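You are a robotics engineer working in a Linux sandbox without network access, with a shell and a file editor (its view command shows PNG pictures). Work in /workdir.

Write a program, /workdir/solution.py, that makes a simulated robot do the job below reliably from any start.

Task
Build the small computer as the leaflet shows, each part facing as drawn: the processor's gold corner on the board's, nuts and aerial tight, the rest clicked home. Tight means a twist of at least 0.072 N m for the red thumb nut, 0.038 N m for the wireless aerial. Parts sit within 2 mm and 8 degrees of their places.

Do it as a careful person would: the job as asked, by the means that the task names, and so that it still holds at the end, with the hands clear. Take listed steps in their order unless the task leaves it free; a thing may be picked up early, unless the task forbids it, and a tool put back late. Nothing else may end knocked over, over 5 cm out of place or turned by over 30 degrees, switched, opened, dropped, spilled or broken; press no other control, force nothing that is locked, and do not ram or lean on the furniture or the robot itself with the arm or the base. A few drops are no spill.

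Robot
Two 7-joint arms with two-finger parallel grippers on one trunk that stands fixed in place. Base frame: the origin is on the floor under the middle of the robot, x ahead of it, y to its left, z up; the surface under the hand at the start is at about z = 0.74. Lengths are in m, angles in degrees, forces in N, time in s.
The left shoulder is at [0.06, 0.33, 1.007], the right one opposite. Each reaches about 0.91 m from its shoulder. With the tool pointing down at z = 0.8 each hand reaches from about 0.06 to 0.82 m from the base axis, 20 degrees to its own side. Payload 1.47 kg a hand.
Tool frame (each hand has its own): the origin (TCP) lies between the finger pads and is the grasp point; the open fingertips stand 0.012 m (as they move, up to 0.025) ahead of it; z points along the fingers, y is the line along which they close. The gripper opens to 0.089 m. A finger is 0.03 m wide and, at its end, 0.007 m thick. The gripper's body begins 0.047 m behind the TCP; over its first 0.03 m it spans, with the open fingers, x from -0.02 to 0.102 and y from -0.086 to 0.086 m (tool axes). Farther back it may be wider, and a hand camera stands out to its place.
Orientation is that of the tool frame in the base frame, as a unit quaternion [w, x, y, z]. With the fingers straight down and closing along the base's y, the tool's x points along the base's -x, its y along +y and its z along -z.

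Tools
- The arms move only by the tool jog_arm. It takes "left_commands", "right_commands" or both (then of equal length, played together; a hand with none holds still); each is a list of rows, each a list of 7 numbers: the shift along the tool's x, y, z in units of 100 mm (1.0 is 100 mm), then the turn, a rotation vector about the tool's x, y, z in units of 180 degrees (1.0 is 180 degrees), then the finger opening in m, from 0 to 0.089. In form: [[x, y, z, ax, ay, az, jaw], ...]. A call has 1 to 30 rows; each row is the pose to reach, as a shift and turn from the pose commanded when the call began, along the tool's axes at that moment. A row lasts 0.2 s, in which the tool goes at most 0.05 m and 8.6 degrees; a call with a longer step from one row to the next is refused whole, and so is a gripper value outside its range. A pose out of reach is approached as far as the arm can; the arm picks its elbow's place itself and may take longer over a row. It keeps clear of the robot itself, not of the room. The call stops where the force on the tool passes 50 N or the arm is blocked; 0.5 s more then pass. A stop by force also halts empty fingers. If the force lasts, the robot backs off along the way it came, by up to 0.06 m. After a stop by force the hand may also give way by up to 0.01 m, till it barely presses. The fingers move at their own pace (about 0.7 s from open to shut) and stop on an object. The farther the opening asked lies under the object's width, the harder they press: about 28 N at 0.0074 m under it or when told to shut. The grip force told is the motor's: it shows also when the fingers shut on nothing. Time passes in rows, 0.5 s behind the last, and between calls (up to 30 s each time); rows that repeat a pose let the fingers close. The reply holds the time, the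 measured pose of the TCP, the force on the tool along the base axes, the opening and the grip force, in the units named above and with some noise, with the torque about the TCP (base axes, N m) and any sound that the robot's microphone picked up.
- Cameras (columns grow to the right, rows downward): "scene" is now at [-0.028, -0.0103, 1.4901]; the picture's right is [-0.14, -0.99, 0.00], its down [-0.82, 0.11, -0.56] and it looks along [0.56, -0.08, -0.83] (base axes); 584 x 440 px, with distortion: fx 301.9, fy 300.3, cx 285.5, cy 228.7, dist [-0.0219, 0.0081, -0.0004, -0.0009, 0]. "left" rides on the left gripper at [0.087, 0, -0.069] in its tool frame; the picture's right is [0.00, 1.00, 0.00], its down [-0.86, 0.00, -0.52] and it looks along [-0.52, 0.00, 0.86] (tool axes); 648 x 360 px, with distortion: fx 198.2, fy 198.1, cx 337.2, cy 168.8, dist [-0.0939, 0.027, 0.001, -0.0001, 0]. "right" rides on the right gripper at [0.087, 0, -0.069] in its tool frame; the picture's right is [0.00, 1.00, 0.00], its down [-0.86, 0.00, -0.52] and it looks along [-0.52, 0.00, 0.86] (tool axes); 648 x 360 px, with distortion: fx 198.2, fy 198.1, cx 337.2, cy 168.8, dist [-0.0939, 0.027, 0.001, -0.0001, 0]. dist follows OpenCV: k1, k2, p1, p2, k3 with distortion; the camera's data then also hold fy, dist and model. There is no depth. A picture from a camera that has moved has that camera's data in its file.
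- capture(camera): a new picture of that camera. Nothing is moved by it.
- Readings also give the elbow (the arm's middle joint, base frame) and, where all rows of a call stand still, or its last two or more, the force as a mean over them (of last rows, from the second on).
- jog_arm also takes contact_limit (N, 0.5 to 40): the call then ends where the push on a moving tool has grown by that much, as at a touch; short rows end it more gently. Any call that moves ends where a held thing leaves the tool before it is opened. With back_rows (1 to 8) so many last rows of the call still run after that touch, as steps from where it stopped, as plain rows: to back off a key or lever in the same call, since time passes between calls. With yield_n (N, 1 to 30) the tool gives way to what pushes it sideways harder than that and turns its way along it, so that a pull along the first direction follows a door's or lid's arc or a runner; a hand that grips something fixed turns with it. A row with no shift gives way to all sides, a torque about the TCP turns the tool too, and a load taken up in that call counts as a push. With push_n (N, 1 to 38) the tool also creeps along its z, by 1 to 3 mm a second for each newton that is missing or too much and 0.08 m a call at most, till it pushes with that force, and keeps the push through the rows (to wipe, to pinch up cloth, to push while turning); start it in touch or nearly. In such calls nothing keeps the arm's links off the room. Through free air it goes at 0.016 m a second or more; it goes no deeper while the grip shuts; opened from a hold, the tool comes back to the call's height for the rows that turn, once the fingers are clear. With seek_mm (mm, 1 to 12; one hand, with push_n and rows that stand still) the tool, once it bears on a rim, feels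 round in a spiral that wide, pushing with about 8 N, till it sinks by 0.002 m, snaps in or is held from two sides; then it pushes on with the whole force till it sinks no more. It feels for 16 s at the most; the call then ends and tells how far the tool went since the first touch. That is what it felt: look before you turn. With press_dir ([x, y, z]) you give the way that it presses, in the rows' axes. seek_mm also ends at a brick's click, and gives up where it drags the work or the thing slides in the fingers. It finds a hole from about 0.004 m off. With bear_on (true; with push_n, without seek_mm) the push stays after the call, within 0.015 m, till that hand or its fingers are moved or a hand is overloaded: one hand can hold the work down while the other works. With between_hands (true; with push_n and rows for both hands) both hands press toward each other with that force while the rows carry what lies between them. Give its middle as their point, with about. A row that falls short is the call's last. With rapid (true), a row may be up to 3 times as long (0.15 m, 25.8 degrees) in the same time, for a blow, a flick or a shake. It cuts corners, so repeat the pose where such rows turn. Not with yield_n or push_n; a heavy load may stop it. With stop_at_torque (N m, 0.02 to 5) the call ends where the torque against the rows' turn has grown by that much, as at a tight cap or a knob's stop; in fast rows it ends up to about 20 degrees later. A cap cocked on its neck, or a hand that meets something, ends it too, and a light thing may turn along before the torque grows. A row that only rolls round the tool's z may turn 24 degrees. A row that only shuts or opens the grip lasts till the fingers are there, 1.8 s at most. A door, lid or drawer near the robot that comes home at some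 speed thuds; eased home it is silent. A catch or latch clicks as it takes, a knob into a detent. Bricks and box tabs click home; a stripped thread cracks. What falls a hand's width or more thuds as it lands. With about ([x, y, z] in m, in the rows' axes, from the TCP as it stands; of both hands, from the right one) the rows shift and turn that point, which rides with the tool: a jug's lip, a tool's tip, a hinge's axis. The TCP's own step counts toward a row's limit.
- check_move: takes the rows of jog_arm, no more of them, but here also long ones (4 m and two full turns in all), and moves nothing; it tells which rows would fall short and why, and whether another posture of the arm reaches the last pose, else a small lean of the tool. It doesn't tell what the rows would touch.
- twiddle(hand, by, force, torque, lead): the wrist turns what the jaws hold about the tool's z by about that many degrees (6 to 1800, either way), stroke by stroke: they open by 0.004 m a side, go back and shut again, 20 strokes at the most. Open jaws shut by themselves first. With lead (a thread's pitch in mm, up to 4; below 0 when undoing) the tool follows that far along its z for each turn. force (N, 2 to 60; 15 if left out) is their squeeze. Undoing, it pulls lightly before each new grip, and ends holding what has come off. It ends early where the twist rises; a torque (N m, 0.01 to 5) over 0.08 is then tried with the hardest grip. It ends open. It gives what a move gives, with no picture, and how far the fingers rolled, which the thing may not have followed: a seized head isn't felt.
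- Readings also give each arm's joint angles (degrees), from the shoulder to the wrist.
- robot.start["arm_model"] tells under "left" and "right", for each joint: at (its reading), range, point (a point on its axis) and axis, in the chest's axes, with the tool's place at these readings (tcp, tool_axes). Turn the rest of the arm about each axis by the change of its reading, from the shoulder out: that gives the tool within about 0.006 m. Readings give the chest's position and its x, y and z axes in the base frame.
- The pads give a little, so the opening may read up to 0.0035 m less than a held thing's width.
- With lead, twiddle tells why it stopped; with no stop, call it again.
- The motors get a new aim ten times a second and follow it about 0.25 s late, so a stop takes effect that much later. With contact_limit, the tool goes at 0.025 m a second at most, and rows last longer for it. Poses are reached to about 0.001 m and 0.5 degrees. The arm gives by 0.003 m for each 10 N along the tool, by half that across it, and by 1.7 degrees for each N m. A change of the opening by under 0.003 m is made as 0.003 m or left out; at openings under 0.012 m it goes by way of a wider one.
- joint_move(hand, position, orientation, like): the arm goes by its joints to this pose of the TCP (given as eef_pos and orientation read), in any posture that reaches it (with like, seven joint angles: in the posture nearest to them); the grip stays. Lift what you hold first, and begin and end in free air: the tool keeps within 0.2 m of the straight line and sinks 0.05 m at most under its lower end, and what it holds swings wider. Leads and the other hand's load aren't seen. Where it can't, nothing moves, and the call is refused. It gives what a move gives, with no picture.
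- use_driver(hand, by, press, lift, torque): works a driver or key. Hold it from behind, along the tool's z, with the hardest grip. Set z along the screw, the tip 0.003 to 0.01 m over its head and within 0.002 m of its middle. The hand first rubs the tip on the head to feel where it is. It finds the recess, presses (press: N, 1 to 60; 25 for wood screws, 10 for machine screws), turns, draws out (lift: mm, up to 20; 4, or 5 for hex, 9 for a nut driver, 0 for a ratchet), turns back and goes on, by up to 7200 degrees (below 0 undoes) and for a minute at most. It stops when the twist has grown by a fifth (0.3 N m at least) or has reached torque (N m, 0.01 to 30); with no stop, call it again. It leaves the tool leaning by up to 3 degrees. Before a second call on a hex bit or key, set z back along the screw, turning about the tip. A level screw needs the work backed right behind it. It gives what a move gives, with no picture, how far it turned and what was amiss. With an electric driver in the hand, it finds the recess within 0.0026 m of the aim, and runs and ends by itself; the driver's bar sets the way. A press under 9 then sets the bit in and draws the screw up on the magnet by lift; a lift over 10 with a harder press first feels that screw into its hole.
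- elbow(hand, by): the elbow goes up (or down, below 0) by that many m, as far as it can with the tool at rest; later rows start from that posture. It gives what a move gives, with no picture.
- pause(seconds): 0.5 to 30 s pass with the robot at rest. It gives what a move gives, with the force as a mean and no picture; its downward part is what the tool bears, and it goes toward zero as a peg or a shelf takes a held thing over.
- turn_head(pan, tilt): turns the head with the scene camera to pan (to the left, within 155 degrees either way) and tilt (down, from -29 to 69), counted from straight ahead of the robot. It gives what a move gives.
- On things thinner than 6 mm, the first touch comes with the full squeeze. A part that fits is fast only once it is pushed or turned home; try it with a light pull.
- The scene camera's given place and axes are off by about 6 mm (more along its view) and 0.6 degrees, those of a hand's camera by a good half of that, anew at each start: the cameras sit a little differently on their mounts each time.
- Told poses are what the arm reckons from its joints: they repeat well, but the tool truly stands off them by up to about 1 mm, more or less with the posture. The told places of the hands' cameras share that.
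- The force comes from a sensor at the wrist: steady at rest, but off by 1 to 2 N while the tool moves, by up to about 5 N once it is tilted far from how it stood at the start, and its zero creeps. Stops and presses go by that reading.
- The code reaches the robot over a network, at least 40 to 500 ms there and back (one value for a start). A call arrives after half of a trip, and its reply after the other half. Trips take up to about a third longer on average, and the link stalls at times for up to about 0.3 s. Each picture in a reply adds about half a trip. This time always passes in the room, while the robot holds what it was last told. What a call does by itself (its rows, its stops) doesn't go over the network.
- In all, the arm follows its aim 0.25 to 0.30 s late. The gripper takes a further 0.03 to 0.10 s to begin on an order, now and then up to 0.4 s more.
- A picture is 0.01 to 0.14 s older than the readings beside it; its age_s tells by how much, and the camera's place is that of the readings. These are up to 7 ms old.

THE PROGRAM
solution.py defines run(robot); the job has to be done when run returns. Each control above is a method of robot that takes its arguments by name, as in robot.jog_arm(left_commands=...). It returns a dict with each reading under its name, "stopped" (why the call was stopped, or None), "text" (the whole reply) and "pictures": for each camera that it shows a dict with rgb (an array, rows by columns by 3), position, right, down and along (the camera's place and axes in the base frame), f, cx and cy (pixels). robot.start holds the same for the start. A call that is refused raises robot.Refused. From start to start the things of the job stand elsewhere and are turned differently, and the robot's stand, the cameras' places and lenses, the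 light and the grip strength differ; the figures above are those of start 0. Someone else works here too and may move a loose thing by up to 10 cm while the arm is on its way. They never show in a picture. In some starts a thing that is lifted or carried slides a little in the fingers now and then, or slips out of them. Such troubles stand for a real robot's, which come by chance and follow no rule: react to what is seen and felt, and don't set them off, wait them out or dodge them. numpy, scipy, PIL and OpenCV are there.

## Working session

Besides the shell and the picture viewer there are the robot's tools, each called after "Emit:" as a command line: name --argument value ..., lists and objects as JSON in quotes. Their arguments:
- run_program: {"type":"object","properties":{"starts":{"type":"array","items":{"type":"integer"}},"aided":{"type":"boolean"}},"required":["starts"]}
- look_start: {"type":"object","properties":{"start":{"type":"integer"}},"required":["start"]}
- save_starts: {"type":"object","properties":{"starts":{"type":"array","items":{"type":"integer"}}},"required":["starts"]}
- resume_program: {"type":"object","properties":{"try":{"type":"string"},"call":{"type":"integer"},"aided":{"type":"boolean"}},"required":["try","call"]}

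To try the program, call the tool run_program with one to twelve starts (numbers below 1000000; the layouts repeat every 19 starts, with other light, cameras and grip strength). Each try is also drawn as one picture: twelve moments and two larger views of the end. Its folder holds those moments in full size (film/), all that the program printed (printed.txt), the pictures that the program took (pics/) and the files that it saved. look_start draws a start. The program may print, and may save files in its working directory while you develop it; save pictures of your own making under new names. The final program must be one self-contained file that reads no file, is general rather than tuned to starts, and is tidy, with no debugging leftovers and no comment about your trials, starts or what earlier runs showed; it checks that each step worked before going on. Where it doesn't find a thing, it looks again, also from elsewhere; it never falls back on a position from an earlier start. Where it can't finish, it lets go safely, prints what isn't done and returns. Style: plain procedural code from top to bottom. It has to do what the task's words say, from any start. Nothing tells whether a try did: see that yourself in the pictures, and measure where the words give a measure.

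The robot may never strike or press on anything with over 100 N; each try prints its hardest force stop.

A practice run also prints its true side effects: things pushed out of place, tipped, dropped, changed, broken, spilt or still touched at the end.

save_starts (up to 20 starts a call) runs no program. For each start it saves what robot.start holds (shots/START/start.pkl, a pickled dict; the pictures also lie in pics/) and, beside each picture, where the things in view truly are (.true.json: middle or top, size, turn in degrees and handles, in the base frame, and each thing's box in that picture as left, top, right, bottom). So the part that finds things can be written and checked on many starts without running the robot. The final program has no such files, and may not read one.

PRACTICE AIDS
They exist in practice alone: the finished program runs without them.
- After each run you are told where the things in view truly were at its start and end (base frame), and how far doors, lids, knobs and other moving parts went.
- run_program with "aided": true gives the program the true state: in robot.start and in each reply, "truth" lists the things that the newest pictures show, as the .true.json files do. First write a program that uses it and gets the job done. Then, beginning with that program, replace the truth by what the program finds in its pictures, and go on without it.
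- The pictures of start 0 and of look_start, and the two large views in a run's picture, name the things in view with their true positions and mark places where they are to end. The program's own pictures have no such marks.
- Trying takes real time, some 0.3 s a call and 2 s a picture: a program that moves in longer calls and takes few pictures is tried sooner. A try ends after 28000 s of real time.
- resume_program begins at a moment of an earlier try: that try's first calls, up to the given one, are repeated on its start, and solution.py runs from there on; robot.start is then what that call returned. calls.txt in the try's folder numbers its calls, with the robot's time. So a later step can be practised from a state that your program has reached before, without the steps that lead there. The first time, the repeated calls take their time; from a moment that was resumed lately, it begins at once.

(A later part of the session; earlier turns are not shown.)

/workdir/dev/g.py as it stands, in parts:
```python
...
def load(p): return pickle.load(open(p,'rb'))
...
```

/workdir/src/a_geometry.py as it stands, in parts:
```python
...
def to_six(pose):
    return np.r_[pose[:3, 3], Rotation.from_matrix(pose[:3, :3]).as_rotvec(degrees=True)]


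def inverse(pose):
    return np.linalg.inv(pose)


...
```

Emit:
run_program --starts '[78,83,90,91,92,93,94,95,96,97,98]'

```text
start 78: the program ran to its end; ended at 1899 s after 699 calls; force stops 0; side effects: none; picture: runs/038_start78/film.png
truly, at the start (base frame, m): open computer frame middle [0.454, -0.025, 0.757], turned -95.0 degrees; blue mainboard middle [0.532, 0.23, 0.781], turned -90.0 degrees; new processor middle [0.372, -0.205, 0.756], turned -90.0 degrees; black spacer middle [0.592, -0.117, 0.747], turned 119.0 degrees; black spacer middle [0.416, 0.424, 0.747], turned -86.0 degrees; black spacer middle [0.382, 0.254, 0.747], turned -164.0 degrees; black spacer middle [0.408, 0.299, 0.747], turned 125.0 degrees; red thumb nut middle [0.526, 0.41, 0.746], turned 167.0 degrees; red thumb nut middle [0.337, 0.382, 0.746], turned -95.0 degrees; red thumb nut middle [0.413, 0.153, 0.746], turned 153.0 degrees; red thumb nut middle [0.376, 0.143, 0.746], turned -146.0 degrees; short memory module middle [0.463, -0.235, 0.761], turned -90.0 degrees; short memory module middle [0.509, -0.235, 0.761], turned -90.0 degrees; finned heat sink middle [0.377, -0.388, 0.757], turned 12.0 degrees; small cooling fan middle [0.476, -0.536, 0.747], turned -90.0 degrees; yellow power module middle [0.575, -0.215, 0.764], turned -90.0 degrees
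truly, at the end (base frame, m): open computer frame middle [0.452, -0.024, 0.757], turned -94.0 degrees; blue mainboard middle [0.453, -0.005, 0.782], turned -94.0 degrees; black spacer middle [0.536, 0.067, 0.759], turned -81.0 degrees; black spacer middle [0.383, 0.079, 0.759], turned -59.0 degrees; black spacer middle [0.524, -0.087, 0.759], turned 90.0 degrees; red thumb nut middle [0.524, -0.087, 0.774], turned -158.0 degrees; red thumb nut middle [0.536, 0.067, 0.774], turned -83.0 degrees; red thumb nut middle [0.371, -0.075, 0.774], turned -131.0 degrees; red thumb nut middle [0.382, 0.078, 0.774], turned -98.0 degrees; short memory module middle [0.413, -0.002, 0.785], turned -94.0 degrees; short memory module middle [0.389, 0.0, 0.785], turned -94.0 degrees; finned heat sink middle [0.467, -0.006, 0.794], turned 86.0 degrees; small cooling fan middle [0.467, -0.006, 0.814], turned -94.0 degrees; yellow power module middle [0.448, -0.069, 0.79], turned -94.0 degrees; red graphics card middle [0.461, 0.054, 0.805], turned -94.0 degrees; slim system drive middle [0.404, -0.123, 0.805], turned -94.0 degrees
The computer is built.

start 83: the program ran to its end; ended at 1668 s after 635 calls; force stops 0; side effects: none; picture: runs/038_start83/film.png
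truly, at the start (base frame, m): open computer frame middle [0.504, 0.021, 0.757], turned 95.0 degrees; blue mainboard middle [0.482, 0.28, 0.781], turned -90.0 degrees; new processor middle [0.322, -0.155, 0.756], turned -90.0 degrees; black spacer middle [0.341, -0.088, 0.747], turned 39.0 degrees; black spacer middle [0.286, 0.214, 0.747], turned -92.0 degrees; black spacer middle [0.412, 0.408, 0.747], turned 11.0 degrees; black spacer middle [0.283, 0.252, 0.747], turned -31.0 degrees; red thumb nut middle [0.333, 0.001, 0.746], turned 125.0 degrees; red thumb nut middle [0.332, 0.223, 0.746], turned 173.0 degrees; red thumb nut middle [0.291, 0.356, 0.746], turned -63.0 degrees; red thumb nut middle [0.306, 0.151, 0.746], turned 96.0 degrees; short memory module middle [0.413, -0.185, 0.761], turned -90.0 degrees; short memory module middle [0.459, -0.185, 0.761], turned -90.0 degrees; finned heat sink middle [0.363, -0.338, 0.758], turned -1.0 degrees; small cooling fan middle [0.476, -0.466, 0.747], turned 98.0 degrees; yellow power module middle [0.525, -0.165, 0.764], turned -90.0 degrees
truly, at the end (base frame, m): open computer frame middle [0.505, 0.021, 0.757], turned 95.0 degrees; blue mainboard middle [0.507, 0.001, 0.782], turned 95.0 degrees; black spacer middle [0.591, -0.068, 0.759], turned -67.0 degrees; black spacer middle [0.437, -0.083, 0.759], turned -95.0 degrees; red thumb nut middle [0.591, -0.069, 0.774], turned 159.0 degrees; red thumb nut middle [0.424, 0.071, 0.774], turned -123.0 degrees; red thumb nut middle [0.437, -0.082, 0.774], turned -27.0 degrees; red thumb nut middle [0.577, 0.085, 0.774], turned -152.0 degrees; short memory module middle [0.547, 0.004, 0.785], turned 95.0 degrees; short memory module middle [0.571, 0.006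, 0.785], turned 95.0 degrees; finned heat sink middle [0.493, -0.001, 0.794], turned 95.0 degrees; small cooling fan middle [0.493, -0.001, 0.814], turned 95.0 degrees; yellow power module middle [0.502, 0.064, 0.79], turned 95.0 degrees; red graphics card middle [0.509, -0.058, 0.805], turned 95.0 degrees; slim system drive middle [0.536, 0.126, 0.805], turned 95.0 degrees; wireless aerial middle [0.426, 0.118, 0.816], turned -86.0 degrees
The computer is built.

start 90: the program ran to its end; ended at 1595 s after 568 calls; force stops 0; side effects: none; picture: runs/038_start90/film.png
truly, at the start (base frame, m): open computer frame middle [0.42, -0.029, 0.757], turned -90.0 degrees; blue mainboard middle [0.482, 0.23, 0.781], turned -90.0 degrees; new processor middle [0.322, -0.205, 0.756], turned -90.0 degrees; black spacer middle [0.595, 0.068, 0.747], turned 9.0 degrees; black spacer middle [0.246, 0.053, 0.747], turned 68.0 degrees; black spacer middle [0.337, 0.226, 0.747], turned 36.0 degrees; black spacer middle [0.339, 0.148, 0.747], turned -85.0 degrees; red thumb nut middle [0.263, -0.064, 0.746], turned -26.0 degrees; red thumb nut middle [0.325, 0.179, 0.746], turned 81.0 degrees; red thumb nut middle [0.528, 0.133, 0.746], turned 124.0 degrees; red thumb nut middle [0.304, 0.121, 0.746], turned 89.0 degrees; short memory module middle [0.413, -0.235, 0.761], turned -90.0 degrees; short memory module middle [0.459, -0.235, 0.761], turned -90.0 degrees; finned heat sink middle [0.29, -0.296, 0.757], turned -93.0 degrees; small cooling fan middle [0.348, -0.469, 0.747], turned -60.0 degrees; yellow power module middle [0.525, -0.215, 0.764], turned -90.0 degrees
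truly, at the end (base frame, m): open computer frame middle [0.417, -0.03, 0.757], turned -91.0 degrees; blue mainboard middle [0.418, -0.01, 0.782], turned -91.0 degrees; black spacer middle [0.493, -0.089, 0.759], turned 19.0 degrees; red thumb nut middle [0.339, -0.085, 0.774], turned 70.0 degrees; red thumb nut middle [0.496, 0.065, 0.774], turned 157.0 degrees; red thumb nut middle [0.493, -0.089, 0.774], turned -120.0 degrees; red thumb nut middle [0.342, 0.069, 0.774], turned 159.0 degrees; short memory module middle [0.378, -0.009, 0.785], turned -91.0 degrees; short memory module middle [0.354, -0.009, 0.785], turned -91.0 degrees; finned heat sink middle [0.432, -0.011, 0.794], turned -91.0 degrees; small cooling fan middle [0.432, -0.011, 0.814], turned -91.0 degrees; yellow power module middle [0.416, -0.075, 0.79], turned -91.0 degrees; red graphics card middle [0.423, 0.049, 0.805], turned -91.0 degrees; slim system drive middle [0.375, -0.131, 0.805], turned -91.0 degrees; wireless aerial middle [0.485, -0.136, 0.816], turned 30.0 degrees
The computer is built.

start 91: the program ran to its end; ended at 1802 s after 584 calls; force stops 0; side effects: none; picture: runs/038_start91/film.png
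truly, at the start (base frame, m): open computer frame middle [0.344, 0.015, 0.757], turned -179.0 degrees; blue mainboard middle [0.432, 0.23, 0.781], turned -90.0 degrees; new processor middle [0.272, -0.205, 0.756], turned -90.0 degrees; black spacer middle [0.58, 0.097, 0.747], turned 35.0 degrees; black spacer middle [0.315, 0.268, 0.747], turned -117.0 degrees; black spacer middle [0.27, 0.199, 0.747], turned -169.0 degrees; black spacer middle [0.237, 0.32, 0.747], turned -130.0 degrees; red thumb nut middle [0.523, -0.008, 0.746], turned -57.0 degrees; red thumb nut middle [0.309, 0.417, 0.746], turned 92.0 degrees; red thumb nut middle [0.237, 0.244, 0.746], turned 94.0 degrees; red thumb nut middle [0.259, 0.388, 0.746], turned -91.0 degrees; short memory module middle [0.363, -0.235, 0.761], turned -90.0 degrees; short memory module middle [0.409, -0.235, 0.761], turned -90.0 degrees; finned heat sink middle [0.532, -0.108, 0.757], turned -74.0 degrees; small cooling fan middle [0.259, -0.493, 0.747], turned -51.0 degrees; yellow power module middle [0.475, -0.215, 0.764], turned -90.0 degrees
truly, at the end (base frame, m): open computer frame middle [0.342, 0.013, 0.757], turned -178.0 degrees; blue mainboard middle [0.362, 0.014, 0.782], turned -178.0 degrees; black spacer middle [0.288, -0.066, 0.759], turned 166.0 degrees; black spacer middle [0.441, -0.06, 0.759], turned 153.0 degrees; red thumb nut middle [0.436, 0.093, 0.774], turned 36.0 degrees; red thumb nut middle [0.442, -0.061, 0.774], turned 110.0 degrees; red thumb nut middle [0.283, 0.088, 0.774], turned 160.0 degrees; red thumb nut middle [0.288, -0.066, 0.774], turned -102.0 degrees; short memory module middle [0.361, 0.054, 0.785], turned -178.0 degrees; short memory module middle [0.36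, 0.078, 0.785], turned -178.0 degrees; finned heat sink middle [0.363, 0.0, 0.794], turned -178.0 degrees; small cooling fan middle [0.363, 0.0, 0.814], turned -178.0 degrees; yellow power module middle [0.298, 0.012, 0.79], turned -178.0 degrees; red graphics card middle [0.421, 0.013, 0.805], turned -178.0 degrees; slim system drive middle [0.239, 0.049, 0.805], turned -178.0 degrees; wireless aerial middle [0.241, -0.061, 0.816], turned -18.0 degrees
The computer is built.

start 92: the program ran to its end; ended at 1696 s after 655 calls; force stops 0; side effects: none; picture: runs/038_start92/film.png
truly, at the start (base frame, m): open computer frame middle [0.489, -0.002, 0.757], turned -172.0 degrees; blue mainboard middle [0.482, 0.28, 0.781], turned -90.0 degrees; new processor middle [0.322, -0.155, 0.756], turned -90.0 degrees; black spacer middle [0.301, 0.053, 0.747], turned -167.0 degrees; black spacer middle [0.288, -0.092, 0.747], turned 49.0 degrees; black spacer middle [0.621, 0.181, 0.747], turned 139.0 degrees; black spacer middle [0.375, 0.427, 0.747], turned -105.0 degrees; red thumb nut middle [0.317, 0.244, 0.746], turned 31.0 degrees; red thumb nut middle [0.361, 0.235, 0.746], turned -114.0 degrees; red thumb nut middle [0.446, 0.159, 0.746], turned 136.0 degrees; red thumb nut middle [0.254, 0.132, 0.746], turned -91.0 degrees; short memory module middle [0.413, -0.185, 0.761], turned -90.0 degrees; short memory module middle [0.459, -0.185, 0.761], turned -90.0 degrees; finned heat sink middle [0.36, -0.233, 0.757], turned 82.0 degrees; small cooling fan middle [0.365, -0.358, 0.747], turned -170.0 degrees; yellow power module middle [0.525, -0.165, 0.764], turned -90.0 degrees
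truly, at the end (base frame, m): open computer frame middle [0.486, -0.005, 0.757], turned -172.0 degrees; blue mainboard middle [0.506, -0.002, 0.782], turned -172.0 degrees; black spacer middle [0.44, -0.089, 0.759], turned 37.0 degrees; black spacer middle [0.593, -0.067, 0.759], turned -156.0 degrees; red thumb nut middle [0.593, -0.068, 0.774], turned 85.0 degrees; red thumb nut middle [0.419, 0.064, 0.774], turned -61.0 degrees; red thumb nut middle [0.571, 0.085, 0.774], turned -146.0 degrees; red thumb nut middle [0.44, -0.089, 0.774], turned -3.0 degrees; short memory module middle [0.5, 0.037, 0.785], turned -172.0 degrees; short memory module middle [0.497, 0.061, 0.785], turned -172.0 degrees; finned heat sink middle [0.508, -0.016, 0.794], turned 8.0 degrees; small cooling fan middle [0.508, -0.016, 0.814], turned -171.0 degrees; yellow power module middle [0.442, -0.011, 0.79], turned -172.0 degrees; red graphics card middle [0.565, 0.002, 0.805], turned -172.0 degrees; slim system drive middle [0.379, 0.021, 0.805], turned -172.0 degrees; wireless aerial middle [0.393, -0.088, 0.816], turned -37.0 degrees
The computer is built.

start 93: the program ran to its end; ended at 3879 s after 1635 calls; force stops 0; side effects: none; picture: runs/038_start93/film.png
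truly, at the start (base frame, m): open computer frame middle [0.407, 0.004, 0.757], turned -4.0 degrees; blue mainboard middle [0.432, 0.23, 0.781], turned -90.0 degrees; new processor middle [0.272, -0.205, 0.756], turned -90.0 degrees; black spacer middle [0.235, 0.071, 0.747], turned 45.0 degrees; black spacer middle [0.243, 0.119, 0.747], turned 74.0 degrees; black spacer middle [0.296, 0.397, 0.747], turned 136.0 degrees; black spacer middle [0.223, 0.208, 0.747], turned -117.0 degrees; red thumb nut middle [0.238, 0.0, 0.746], turned -146.0 degrees; red thumb nut middle [0.274, 0.176, 0.746], turned 84.0 degrees; red thumb nut middle [0.285, 0.337, 0.746], turned -88.0 degrees; red thumb nut middle [0.338, 0.35, 0.746], turned 67.0 degrees; short memory module middle [0.363, -0.235, 0.761], turned -90.0 degrees; short memory module middle [0.409, -0.235, 0.761], turned -90.0 degrees; finned heat sink middle [0.266, -0.386, 0.757], turned 58.0 degrees; small cooling fan middle [0.394, -0.474, 0.747], turned 91.0 degrees; yellow power module middle [0.475, -0.215, 0.764], turned -90.0 degrees
truly, at the end (base frame, m): open computer frame middle [0.408, 0.009, 0.757], turned -4.0 degrees; blue mainboard middle [0.389, 0.01, 0.782], turned -4.0 degrees; black spacer middle [0.306, -0.061, 0.759], turned -19.0 degrees; black spacer middle [0.459, -0.072, 0.759], turned 69.0 degrees; red thumb nut middle [0.306, -0.061, 0.774], turned -63.0 degrees; red thumb nut middle [0.459, -0.072, 0.774], turned 147.0 degrees; red thumb nut middle [0.317, 0.093, 0.774], turned -60.0 degrees; red thumb nut middle [0.471, 0.081, 0.774], turned 107.0 degrees; short memory module middle [0.386, -0.03, 0.785], turned -4.0 degrees; short memory module middle [0.384, -0.054, 0.785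], turned -4.0 degrees; finned heat sink middle [0.39, 0.024, 0.794], turned -4.0 degrees; small cooling fan middle [0.39, 0.024, 0.814], turned -4.0 degrees; yellow power module middle [0.453, 0.005, 0.79], turned -4.0 degrees; red graphics card middle [0.33, 0.018, 0.805], turned -4.0 degrees; slim system drive middle [0.407, -0.398, 0.794], turned -90.0 degrees; wireless aerial middle [0.593, -0.063, 0.745], turned -177.0 degrees
Not done: aerial, drive

start 94: the program ran to its end; ended at 1822 s after 672 calls; force stops 0; side effects: none; picture: runs/038_start94/film.png
truly, at the start (base frame, m): open computer frame middle [0.38, -0.006, 0.757], turned -85.0 degrees; blue mainboard middle [0.432, 0.23, 0.781], turned -90.0 degrees; new processor middle [0.272, -0.205, 0.756], turned -90.0 degrees; black spacer middle [0.226, 0.062, 0.747], turned 146.0 degrees; black spacer middle [0.24, 0.197, 0.747], turned 158.0 degrees; black spacer middle [0.531, 0.109, 0.747], turned 97.0 degrees; black spacer middle [0.589, 0.069, 0.747], turned 77.0 degrees; red thumb nut middle [0.395, 0.389, 0.746], turned 139.0 degrees; red thumb nut middle [0.585, 0.244, 0.746], turned 22.0 degrees; red thumb nut middle [0.205, 0.188, 0.746], turned -62.0 degrees; red thumb nut middle [0.231, 0.279, 0.746], turned 17.0 degrees; short memory module middle [0.363, -0.235, 0.761], turned -90.0 degrees; short memory module middle [0.409, -0.235, 0.761], turned -90.0 degrees; finned heat sink middle [0.381, -0.505, 0.757], turned 141.0 degrees; small cooling fan middle [0.247, -0.414, 0.747], turned -63.0 degrees; yellow power module middle [0.475, -0.215, 0.764], turned -90.0 degrees
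truly, at the end (base frame, m): open computer frame middle [0.377, -0.006, 0.757], turned -84.0 degrees; blue mainboard middle [0.375, 0.015, 0.782], turned -84.0 degrees; black spacer middle [0.46, -0.055, 0.759], turned 93.0 degrees; red thumb nut middle [0.444, 0.099, 0.774], turned -63.0 degrees; red thumb nut middle [0.46, -0.055, 0.774], turned 79.0 degrees; red thumb nut middle [0.291, 0.083, 0.774], turned -6.0 degrees; red thumb nut middle [0.306, -0.07, 0.774], turned 78.0 degrees; short memory module middle [0.336, 0.01, 0.785], turned -84.0 degrees; short memory module middle [0.312, 0.008, 0.785], turned -84.0 degrees; finned heat sink middle [0.389, 0.016, 0.794], turned -84.0 degrees; small cooling fan middle [0.389, 0.016, 0.814], turned -84.0 degrees; yellow power module middle [0.382, -0.049, 0.79], turned -84.0 degrees; red graphics card middle [0.373, 0.074, 0.805], turned -84.0 degrees; slim system drive middle [0.348, -0.111, 0.805], turned -84.0 degrees; wireless aerial middle [0.457, -0.102, 0.816], turned 39.0 degrees
The computer is built.

start 95: the program ran to its end; ended at 1671 s after 545 calls; force stops 0; side effects: none; picture: runs/038_start95/film.png
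truly, at the start (base frame, m): open computer frame middle [0.423, -0.074, 0.757], turned -99.0 degrees; blue mainboard middle [0.532, 0.18, 0.781], turned -90.0 degrees; new processor middle [0.372, -0.255, 0.756], turned -90.0 degrees; black spacer middle [0.381, 0.104, 0.747], turned 161.0 degrees; black spacer middle [0.689, 0.048, 0.747], turned 163.0 degrees; black spacer middle [0.479, 0.293, 0.747], turned -15.0 degrees; black spacer middle [0.366, 0.357, 0.747], turned 0.0 degrees; red thumb nut middle [0.348, 0.253, 0.746], turned -136.0 degrees; red thumb nut middle [0.522, 0.294, 0.746], turned -5.0 degrees; red thumb nut middle [0.601, 0.029, 0.746], turned -34.0 degrees; red thumb nut middle [0.42, 0.339, 0.746], turned -136.0 degrees; short memory module middle [0.463, -0.285, 0.761], turned -90.0 degrees; short memory module middle [0.509, -0.285, 0.761], turned -90.0 degrees; finned heat sink middle [0.391, -0.359, 0.757], turned -157.0 degrees; small cooling fan middle [0.373, -0.505, 0.747], turned -104.0 degrees; yellow power module middle [0.575, -0.265, 0.764], turned -90.0 degrees
truly, at the end (base frame, m): open computer frame middle [0.419, -0.076, 0.757], turned -99.0 degrees; blue mainboard middle [0.422, -0.057, 0.782], turned -99.0 degrees; black spacer middle [0.487, -0.145, 0.759], turned 25.0 degrees; red thumb nut middle [0.358, 0.031, 0.774], turned -86.0 degrees; red thumb nut middle [0.486, -0.145, 0.774], turned 23.0 degrees; red thumb nut middle [0.334, -0.121, 0.774], turned 39.0 degrees; red thumb nut middle [0.51, 0.008, 0.774], turned -87.0 degrees; short memory module middle [0.383, -0.051, 0.785], turned -99.0 degrees; short memory module middle [0.359, -0.047, 0.785], turned -99.0 degrees; finned heat sink middle [0.436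, -0.059, 0.794], turned -99.0 degrees; small cooling fan middle [0.436, -0.059, 0.814], turned -99.0 degrees; yellow power module middle [0.412, -0.12, 0.79], turned -99.0 degrees; red graphics card middle [0.435, 0.001, 0.805], turned -99.0 degrees; slim system drive middle [0.364, -0.171, 0.805], turned -99.0 degrees; wireless aerial middle [0.472, -0.19, 0.816], turned -3.0 degrees
The computer is built.

start 96: the program ran to its end; ended at 1846 s after 633 calls; force stops 0; side effects: none; picture: runs/038_start96/film.png
truly, at the start (base frame, m): open computer frame middle [0.422, 0.055, 0.757], turned -8.0 degrees; blue mainboard middle [0.432, 0.33, 0.781], turned -90.0 degrees; new processor middle [0.272, -0.105, 0.756], turned -90.0 degrees; black spacer middle [0.482, 0.201, 0.747], turned 69.0 degrees; black spacer middle [0.266, 0.198, 0.747], turned 71.0 degrees; black spacer middle [0.31, 0.472, 0.747], turned -108.0 degrees; black spacer middle [0.309, 0.237, 0.747], turned -13.0 degrees; red thumb nut middle [0.229, 0.134, 0.746], turned -45.0 degrees; red thumb nut middle [0.202, 0.013, 0.746], turned -127.0 degrees; red thumb nut middle [0.243, 0.326, 0.746], turned -36.0 degrees; red thumb nut middle [0.211, 0.4, 0.746], turned 8.0 degrees; short memory module middle [0.363, -0.135, 0.761], turned -90.0 degrees; short memory module middle [0.409, -0.135, 0.761], turned -90.0 degrees; finned heat sink middle [0.45, -0.404, 0.757], turned 113.0 degrees; small cooling fan middle [0.28, -0.387, 0.747], turned -3.0 degrees; yellow power module middle [0.475, -0.115, 0.764], turned -90.0 degrees
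truly, at the end (base frame, m): open computer frame middle [0.422, 0.054, 0.757], turned -8.0 degrees; blue mainboard middle [0.402, 0.056, 0.782], turned -8.0 degrees; black spacer middle [0.467, -0.031, 0.759], turned 41.0 degrees; black spacer middle [0.315, -0.009, 0.759], turned -15.0 degrees; red thumb nut middle [0.467, -0.031, 0.774], turned 30.0 degrees; red thumb nut middle [0.314, -0.008, 0.774], turned -29.0 degrees; red thumb nut middle [0.489, 0.121, 0.774], turned 17.0 degrees; red thumb nut middle [0.337, 0.144, 0.774], turned 48.0 degrees; short memory module middle [0.396, 0.016, 0.785], turned -8.0 degrees; short memory module middle [0.393, -0.007, 0.785], turned -8.0 degrees; finned heat sink middle [0.404, 0.07, 0.794], turned 172.0 degrees; small cooling fan middle [0.404, 0.07, 0.814], turned -8.0 degrees; yellow power module middle [0.466, 0.047, 0.79], turned -8.0 degrees; red graphics card middle [0.344, 0.068, 0.805], turned -8.0 degrees; slim system drive middle [0.517, -0.001, 0.805], turned -8.0 degrees; wireless aerial middle [0.535, 0.108, 0.816], turned 35.0 degrees
The computer is built.

start 97: the program ran to its end; ended at 1629 s after 607 calls; force stops 0; side effects: none; picture: runs/038_start97/film.png
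truly, at the start (base frame, m): open computer frame middle [0.454, -0.025, 0.757], turned -95.0 degrees; blue mainboard middle [0.532, 0.23, 0.781], turned -90.0 degrees; new processor middle [0.372, -0.205, 0.756], turned -90.0 degrees; black spacer middle [0.592, -0.117, 0.747], turned 119.0 degrees; black spacer middle [0.416, 0.424, 0.747], turned -86.0 degrees; black spacer middle [0.382, 0.254, 0.747], turned -164.0 degrees; black spacer middle [0.408, 0.299, 0.747], turned 125.0 degrees; red thumb nut middle [0.526, 0.41, 0.746], turned 167.0 degrees; red thumb nut middle [0.337, 0.382, 0.746], turned -95.0 degrees; red thumb nut middle [0.413, 0.153, 0.746], turned 153.0 degrees; red thumb nut middle [0.376, 0.143, 0.746], turned -146.0 degrees; short memory module middle [0.463, -0.235, 0.761], turned -90.0 degrees; short memory module middle [0.509, -0.235, 0.761], turned -90.0 degrees; finned heat sink middle [0.377, -0.388, 0.757], turned 12.0 degrees; small cooling fan middle [0.476, -0.536, 0.747], turned -90.0 degrees; yellow power module middle [0.575, -0.215, 0.764], turned -90.0 degrees
truly, at the end (base frame, m): open computer frame middle [0.451, -0.025, 0.757], turned -94.0 degrees; blue mainboard middle [0.452, -0.005, 0.782], turned -94.0 degrees; black spacer middle [0.524, -0.087, 0.759], turned 90.0 degrees; red thumb nut middle [0.523, -0.087, 0.774], turned -155.0 degrees; red thumb nut middle [0.535, 0.066, 0.774], turned -81.0 degrees; red thumb nut middle [0.37, -0.075, 0.774], turned -134.0 degrees; red thumb nut middle [0.382, 0.078, 0.774], turned -111.0 degrees; short memory module middle [0.412, -0.002, 0.785], turned -94.0 degrees; short memory module middle [0.388, 0.0, 0.785], turned -94.0 degrees; finned heat sink middle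 [0.466, -0.006, 0.794], turned 86.0 degrees; small cooling fan middle [0.466, -0.006, 0.814], turned -94.0 degrees; yellow power module middle [0.447, -0.069, 0.79], turned -94.0 degrees; red graphics card middle [0.46, 0.054, 0.805], turned -94.0 degrees; slim system drive middle [0.403, -0.123, 0.805], turned -95.0 degrees; wireless aerial middle [0.513, -0.134, 0.816], turned 27.0 degrees
The computer is built.

start 98: the program ran to its end; ended at 1907 s after 789 calls; force stops 0; side effects: none; picture: runs/038_start98/film.png
truly, at the start (base frame, m): open computer frame middle [0.397, -0.014, 0.757], turned -90.0 degrees; blue mainboard middle [0.432, 0.23, 0.781], turned -90.0 degrees; new processor middle [0.272, -0.205, 0.756], turned -90.0 degrees; black spacer middle [0.561, 0.177, 0.747], turned -7.0 degrees; black spacer middle [0.55, 0.265, 0.747], turned -28.0 degrees; black spacer middle [0.212, 0.322, 0.747], turned -24.0 degrees; black spacer middle [0.359, 0.326, 0.747], turned 170.0 degrees; red thumb nut middle [0.228, 0.139, 0.746], turned 35.0 degrees; red thumb nut middle [0.536, 0.09, 0.746], turned 162.0 degrees; red thumb nut middle [0.255, -0.001, 0.746], turned 160.0 degrees; red thumb nut middle [0.197, 0.095, 0.746], turned -98.0 degrees; short memory module middle [0.363, -0.235, 0.761], turned -90.0 degrees; short memory module middle [0.409, -0.235, 0.761], turned -90.0 degrees; finned heat sink middle [0.26, -0.366, 0.757], turned -69.0 degrees; small cooling fan middle [0.344, -0.505, 0.747], turned 76.0 degrees; yellow power module middle [0.475, -0.215, 0.764], turned -90.0 degrees
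truly, at the end (base frame, m): open computer frame middle [0.396, -0.014, 0.757], turned -90.0 degrees; blue mainboard middle [0.397, 0.005, 0.782], turned -90.0 degrees; black spacer middle [0.473, -0.071, 0.759], turned -77.0 degrees; red thumb nut middle [0.474, 0.082, 0.774], turned 100.0 degrees; red thumb nut middle [0.473, -0.072, 0.774], turned -107.0 degrees; red thumb nut middle [0.32, 0.083, 0.774], turned -124.0 degrees; red thumb nut middle [0.319, -0.071, 0.774], turned -3.0 degrees; short memory module middle [0.357, 0.005, 0.785], turned -90.0 degrees; short memory module middle [0.333, 0.005, 0.785], turned -90.0 degrees; finned heat sink middle [0.411, 0.005, 0.794], turned 90.0 degrees; small cooling fan middle [0.411, 0.005, 0.814], turned -90.0 degrees; yellow power module middle [0.397, -0.059, 0.79], turned -90.0 degrees; red graphics card middle [0.4, 0.064, 0.805], turned -90.0 degrees; slim system drive middle [0.356, -0.116, 0.805], turned -90.0 degrees; wireless aerial middle [0.466, -0.119, 0.816], turned 31.0 degrees
The computer is built.
```

```bash
cd /workdir; grep -v " mv \| view \|elbow\|cand" runs/038_start93/log.txt | sed -n '/step 16/,$p' | sed 's/  */ /g' | cut -c1-150 | grep -v "pulled" | head -75
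```

```text
1592.7 c571 MARK step 16 aerial
1592.7 c571 plan aerial right cost 2.7 9 19.0 [-164.72 -0.12 0.04] [-0. 0. 72.52] fitting
1601.0 c577 group holder [ 0.24 0.35 0.36 -0. -0.17 -0.12] edges 0.99
1607.6 c579 closed aerial 9.1 9 [ 0.01 -0.05 0.22 -0.08 0.19 0.02] [-0.15 0.17 0. ]
1614.2 c583 LOST aerial
1639.7 c599 sighted aerial 25 3.69 [ 508.43 -133.62 745.81] tilt 92
1639.7 c599 plan aerial right cost 14.8 12.2 22.2 [-123.05 -10.06 6.54] [21.31 0.54 19.62] handover
1654.4 c605 fit aerial [-0.56 -0.3 -0.14 0. -0. 0.23] edges 0.66 colours 0.98
1659.8 c607 closed aerial 12.5 12.2 [-0.74 -0.15 -0.23 -0.24 -0.08 -0.21] [-0.58 -0.12 -0.08]
1667.1 c611 LOST aerial
1707.0 c635 sighted aerial 25 1.52 [536.21 9. 743.4 ] tilt 91
1707.0 c635 sighted aerial 50 3.17 [585.74 -61.05 745.61] tilt 92
1758.0 c660 sighted aerial 25 3.56 [584.35 -60.44 746.11] tilt 92
1758.0 c660 plan aerial right cost 52.4 24 34.0 [-165. 6.47 -24.15] [ 21.78 -19.23 6.28] rough
1774.8 c665 fit aerial [-0.48 0.66 0.07 -0. 0. -0.21] edges 0.71 colours 0.97
1779.5 c667 closed aerial 0.0 24 [ 0.08 -0.08 -0.24 -0.1 0.18 0.25] [ 0.19 -0.12 -0.57]
1781.2 c668 MISSED aerial [ 0.08 -0.08 -0.24 -0.1 0.18 0.25]
1810.5 c686 sighted aerial 25 2.96 [583.64 -46.9 748.54] tilt 89
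1810.5 c686 plan aerial right cost 55.7 17 27.0 [ 15. -24.15 -6.47] [ 21.27 -15.84 100.81] rough
1822.7 c690 fit aerial [-2.08 -0.24 -0. 0. 0. 3.88] edges 0.79 colours 0.98
1822.7 c690 plan aerial right cost 47.1 32 42.0 [-15. 0. 0.] [ 16.77 -15.09 89.81] rough
1831.4 c696 fit aerial [-0.04 -0.15 0.01 0. 0. -0.41] edges 0.67 colours 0.99
1836.6 c698 closed aerial 0.0 32 [-0.14 -0.22 -0.01 -0.33 0.16 0.12] [ 0.04 -0.63 0.2 ]
1838.2 c699 MISSED aerial [-0.14 -0.22 -0.01 -0.33 0.16 0.12]
1865.4 c718 sighted aerial 25 3.49 [584.51 -63.76 746.41] tilt 92
1865.4 c718 plan aerial right cost 54.8 15 25.0 [-45. 17.68 -17.68] [ 24.82 -19.59 29. ] rough
1886.9 c725 fit aerial [ 0.09 4.36 0. -0. 0. 0.59] edges 0.92 colours 0.97
1886.9 c725 plan aerial right cost 54.8 15 25.0 [-45. 17.68 -17.68] [ 24.82 -19.69 29.32] rough
1893.3 c730 fit aerial [-0.19 -0.36 -0. 0. 0. -0.01] edges 0.95 colours 0.96
1898.4 c732 closed aerial 0.0 15 [ 0.19 -1.17 0.17 -0.18 -0.14 -0.07] [ 0.14 0.07 -2.5 ]
1899.8 c733 MISSED aerial [ 0.19 -1.17 0.17 -0.18 -0.14 -0.07]
1927.5 c752 sighted aerial 25 2.36 [588.24 -61.44 746.7 ] tilt 92
1927.5 c752 plan aerial left cost 64.0 19 23.4 [ 30. -21.65 -12.5 ] [ 27.57 -15.07 34.17] rough
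1951.3 c762 fit aerial [ 1.97 -0.84 0. 0. 0. 0.37] edges 0.88 colours 1.00
1956.6 c764 closed aerial 0.0 19 [ 0.11 -0.39 0.44 0.05 0.18 -0. ] [ 0.08 -1.17 -3.98]
1958.0 c765 MISSED aerial [ 0.11 -0.39 0.44 0.05 0.18 -0. ]
1997.5 c788 sighted aerial 25 1.58 [591.58 -64.6 746.2 ] tilt 88
1997.5 c788 sighted aerial 50 1.58 [591.56 -64.6 746.18] tilt 88
1997.5 c788 sighted aerial 100 1.73 [532.43 -13.58 743.54] tilt 91
2029.6 c803 sighted aerial 25 1.15 [534.67 13.86 743.49] tilt 90
2029.6 c803 sighted aerial 50 1.13 [534.61 13.35 743.41] tilt 90
2029.6 c803 sighted aerial 100 1.35 [474.63 -11.15 761.3 ] tilt 82
2062.4 c819 sighted aerial 130 2.04 [470.27 -17.31 758.83] tilt 92
2062.4 c819 sighted aerial 250 2.01 [474.21 -24.27 763.78] tilt 94
2062.4 c819 sighted aerial 250 1.76 [477.24 -0.86 766.54] tilt 81
2096.9 c834 sighted aerial 25 0.90 [399.15 -4.45 796.15] tilt 62
2096.9 c834 sighted aerial 50 1.40 [394.07 -4.91 776.56] tilt 94
2096.9 c834 sighted aerial 100 1.29 [392.33 -5.72 776.89] tilt 93
2130.9 c849 sighted aerial 25 1.30 [384.79 -6.45 779.14] tilt 104
2130.9 c849 sighted aerial 50 1.39 [393.29 -7.01 777.93] tilt 98
2130.9 c849 sighted aerial 100 1.48 [393.44 -7.01 777.68] tilt 99
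2164.4 c864 sighted aerial 25 1.17 [399.39 -2.93 777.74] tilt 108
2164.4 c864 sighted aerial 50 1.29 [394.43 -5.38 775.96] tilt 78
2164.4 c864 sighted aerial 100 0.78 [393.33 1.15 780.31] tilt 82
2197.7 c879 sighted aerial 25 1.25 [391.64 -5.12 776.23] tilt 75
2197.7 c879 sighted aerial 50 1.47 [387.75 -10.2 782.48] tilt 100
2197.7 c879 sighted aerial 100 1.18 [391.43 -3.83 777.32] tilt 95
2231.8 c894 sighted aerial 25 1.15 [444.31 -11.73 761.72] tilt 100
2231.8 c894 sighted aerial 50 1.15 [393.09 0.84 775.32] tilt 93
2231.8 c894 sighted aerial 100 0.86 [391.6 -0.67 778.84] tilt 90
2281.0 c917 sighted aerial 25 1.40 [381.33 -6.9 775.36] tilt 102
2281.0 c917 sighted aerial 50 1.41 [396.05 -5.85 776.4 ] tilt 99
2281.0 c917 sighted aerial 100 1.37 [379.72 -7.33 777.65] tilt 92
2352.2 c955 sighted aerial 650 1.36 [343. 20.4 795.51] tilt 72
2352.2 c955 sighted aerial 650 0.44 [393.12 -0.14 792.7 ] tilt 81
2352.2 c955 sighted aerial 650 1.23 [344.42 14.06 771.09] tilt 103
2405.8 c974 sighted aerial 25 1.77 [381.53 -9.78 783.67] tilt 84
2405.8 c974 sighted aerial 50 1.85 [382.08 -9.67 783.5 ] tilt 85
2405.8 c974 sighted aerial 100 1.80 [381.74 -8.89 781.18] tilt 79
2456.8 c997 sighted aerial 25 1.38 [394.03 -5.97 778.13] tilt 101
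2456.8 c997 sighted aerial 50 1.39 [381.95 -5.49 775.1 ] tilt 88
2456.8 c997 sighted aerial 100 1.13 [383.62 -4.64 778.28] tilt 83
2506.3 c1019 sighted aerial 25 1.89 [383.52 -9.97 783.45] tilt 83
2506.3 c1019 sighted aerial 50 1.84 [383.04 -8.71 780.77] tilt 81
2506.3 c1019 sighted aerial 100 1.85 [384.64 -9.32 781.88] tilt 89
```

View /workdir/runs/038_start78/film.png

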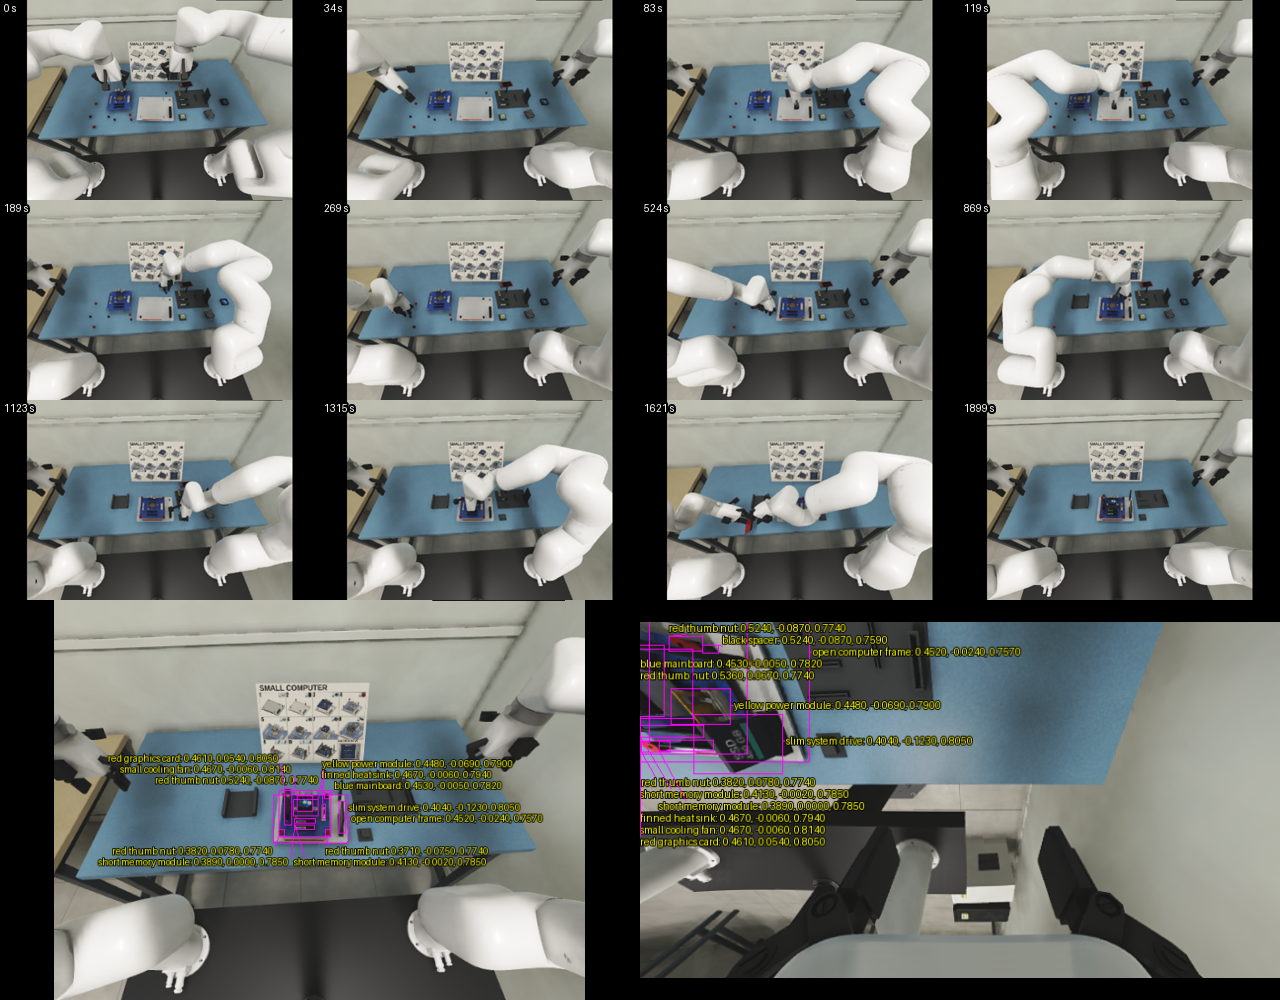

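```bash
cd /workdir; grep "seated aerial" runs/038_start78/log.txt; awk '$1>1606 && $1<1616 || $1>1659 && $1<1668 || $1>1757 && $1<1782' runs/038_start93/log.txt | grep -v cand | sed 's/  */ /g' | cut -c1-210; grep " view " runs/038_start93/log.txt | awk '$1>1740 && $1<2000 {printf "%s:%s ", $1,$4}'; cat dev/show.py
```

```text
1851.9 c670 seated aerial [ 0.02  0.1  -0.15  0.99 -1.14  0.  ] edges 0.87 colours 0.92
1606.2 c578 mv r [ 486.4 -269.6 818.8] err [-0.01 0.05 -0.22 0.08 -0.19 -0.02] F [-0.15 0.17 0.2 ] w 19.5 {'contact_limit': 5} 
1607.6 c579 mv r [ 486.4 -269.6 818.9] err [ 0.08 0.07 -0.33 0.06 -0.14 -0.02] F [-0.15 0.17 0. ] w 9.1 
1607.6 c579 closed aerial 9.1 9 [ 0.01 -0.05 0.22 -0.08 0.19 0.02] [-0.15 0.17 0. ]
1609.3 c580 mv r [ 486.4 -269.6 848.9] err [-0.16 0.21 -0.53 0.06 -0.14 -0.02] F [-0.46 0.18 0.4 ] w 9.1 
1610.8 c581 mv r [ 486.4 -269.6 862.7] err [-0.01 0.08 0.05 0.04 -0.1 -0.01] F [-0.32 0.43 0.5 ] w 9.1 
1612.9 c582 mv r [501. -99.1 879.4] err [-48.22 6.41 14.37 -0.01 -0.23 17.6 ] F [-0.12 0.18 0.4 ] w 0.0 {'stopped': 'in row 7 (right hand): the held thing left the tool'}
1614.2 c583 mv r [ 497.3 -147.7 865.3] err [ 0.11 -0.16 0.02 -0.07 -0.06 0.16] F [-0.4 0.11 0.4 ] w 0.0 
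1614.2 c583 LOST aerial
1659.8 c607 mv r [ 492.1 -158.5 768.3] err [ 0.56 0.04 0.05 -0.12 -0.36 0.18] F [-0.58 -0.12 -0.08] w 12.5 
1659.8 c607 closed aerial 12.5 12.2 [-0.74 -0.15 -0.23 -0.24 -0.08 -0.21] [-0.58 -0.12 -0.08]
1661.8 c608 mv r [ 492.1 -158.5 798.3] err [-0.26 -0.69 -0.39 -0.12 -0.36 0.18] F [-0.33 -0.17 0.69] w 12.5 {'contact_limit': 4} 
1663.7 c609 mv r [ 491.9 -158.4 818.4] err [-0.53 0.09 -0.13 -0.09 -0.25 0.12] F [-0.42 -0.17 0.3 ] w 12.5 
1665.8 c610 mv r [531.8 18.5 849. ] err [-46.9 6.6 -1.7 -1.37 -4.32 2.76] F [-0.3 -0.38 0.44] w 0.0 {'stopped': 'in row 7 (right hand): the held thing left the tool'}
1667.1 c611 mv r [520.6 -27.4 846. ] err [-0. 0.03 0.02 -0. 0.01 0.16] F [-0.31 -0.16 0.31] w 0.0 
1667.1 c611 LOST aerial
1758.0 c659 mv r [585.7 -61. 885. ] err [-0.36 0.06 0.3 -0.11 0.02 0.04] F [-0.09 -0.29 -0. ] w 88.9 {'contact_limit': 8} 
1758.0 c660 view 93 right
1758.0 c660 sighted aerial 25 3.56 [584.35 -60.44 746.11] tilt 92
1758.0 c660 plan aerial right cost 52.4 24 34.0 [-165. 6.47 -24.15] [ 21.78 -19.23 6.28] rough
1767.1 c662 mv r [570.2 -84.6 884.7] err [-0.21 -0.62 -0.46 -0.15 -0.08 0.07] F [-0.42 0.05 0.39] w 34.1 
1770.2 c663 mv r [ 556.1 -105.9 884.5] err [ 0.13 0.12 -0.59 0.08 -0.05 0.07] F [-0.09 0.22 0.29] w 34.1 
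1774.8 c664 mv r [ 556.1 -105.9 793.5] err [-0.25 0.17 -0.27 0.01 -0.18 -0.06] F [-0.15 0.32 0.37] w 34.1 {'contact_limit': 8} 
1774.8 c665 view 94 right
1774.8 c665 fit aerial [-0.48 0.66 0.07 -0. 0. -0.21] edges 0.71 colours 0.97
1777.9 c666 mv r [ 565.9 -102.4 770.4] err [-0.08 0.08 0.24 0.1 -0.18 -0.25] F [-0.35 0.36 0.28] w 34.1 {'contact_limit': 5} 
1779.5 c667 mv r [ 565.9 -102.4 770.4] err [ 0.02 -0.15 -0.1 0.07 -0.13 -0.17] F [ 0.19 -0.12 -0.57] w 0.0 
1779.5 c667 closed aerial 0.0 24 [ 0.08 -0.08 -0.24 -0.1 0.18 0.25] [ 0.19 -0.12 -0.57]
1781.2 c668 mv r [ 565.9 -102.4 770.4] err [-0.38 0.38 -0.07 0.07 -0.13 -0.17] F [-0.13 0.41 0.27] w 34.1 
1781.2 c668 MISSED aerial [ 0.08 -0.08 -0.24 -0.1 0.18 0.25]
1747.2:92 1758.0:93 1774.8:94 1791.2:95 1797.7:96 1804.0:97 1810.5:98 1822.7:99 1831.4:100 1844.1:101 1851.5:102 1859.1:103 1865.4:104 1886.9:105 1893.3:106 1906.5:107 1913.8:108 1921.2:109 1927.5:110 1951.3:111 1976.6:112 1982.8:113 1989.1:114 1997.5:115 import sys
from sf import *
# show.py RUN scale x0 x1 y0 y1 cols n n n ...: raw crops (turned upright)
run=sys.argv[1]; s=float(sys.argv[2]); x0,x1,y0,y1,cols=map(int,sys.argv[3:8]); ims=[]
for n in sys.argv[8:]:
    r,n=n.split(':') if ':' in n else (run,n)
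    v=V(glob.glob(f'/workdir/runs/{r}*/snap_{int(n):03d}*')[0])
    im=(255*np.clip(v['image']/255,0,1)**0.7).astype(np.uint8)[::-1,::-1][y0:y1,x0:x1]
    im=cv2.resize(im,None,fx=s,fy=s,interpolation=cv2.INTER_CUBIC); cv2.putText(im,n,(4,16),0,0.6,(255,255,0),1); ims.append(im)
save('a',grid(ims,cols))
```

```bash
cd /workdir/dev; python3 show.py 038_start93 1 100 548 40 360 3 91 92 93 100 113 114; grep -n "def save" -A3 g.py; python3 - <<'EOF'
from p1 import *
d=load(glob.glob('/workdir/runs/038_start93/snap_094*')[0]); P=d['poses']
print(to_six(P['leaflet']), (inverse(P['leaflet'])@P['aerial'])[:3].round(2))
EOF
```

```text
27:def save(name,rgb,s=1):
28-    if s!=1: rgb=cv2.resize(rgb,None,fx=s,fy=s,interpolation=cv2.INTER_CUBIC)
29-    cv2.imwrite('/workdir/pics/'+name+'.png',rgb[:,:,::-1] if rgb.ndim==3 else rgb)
30-def plane(d,o,u,v,w,h,res):
[ 592.47 -152.65  743.26    1.33   -1.35  -88.68] [[ -0.03   0.03  -1.   -42.43]
 [  0.11   0.99   0.03  -7.44]
 [  0.99  -0.11  -0.04   4.4 ]]
```

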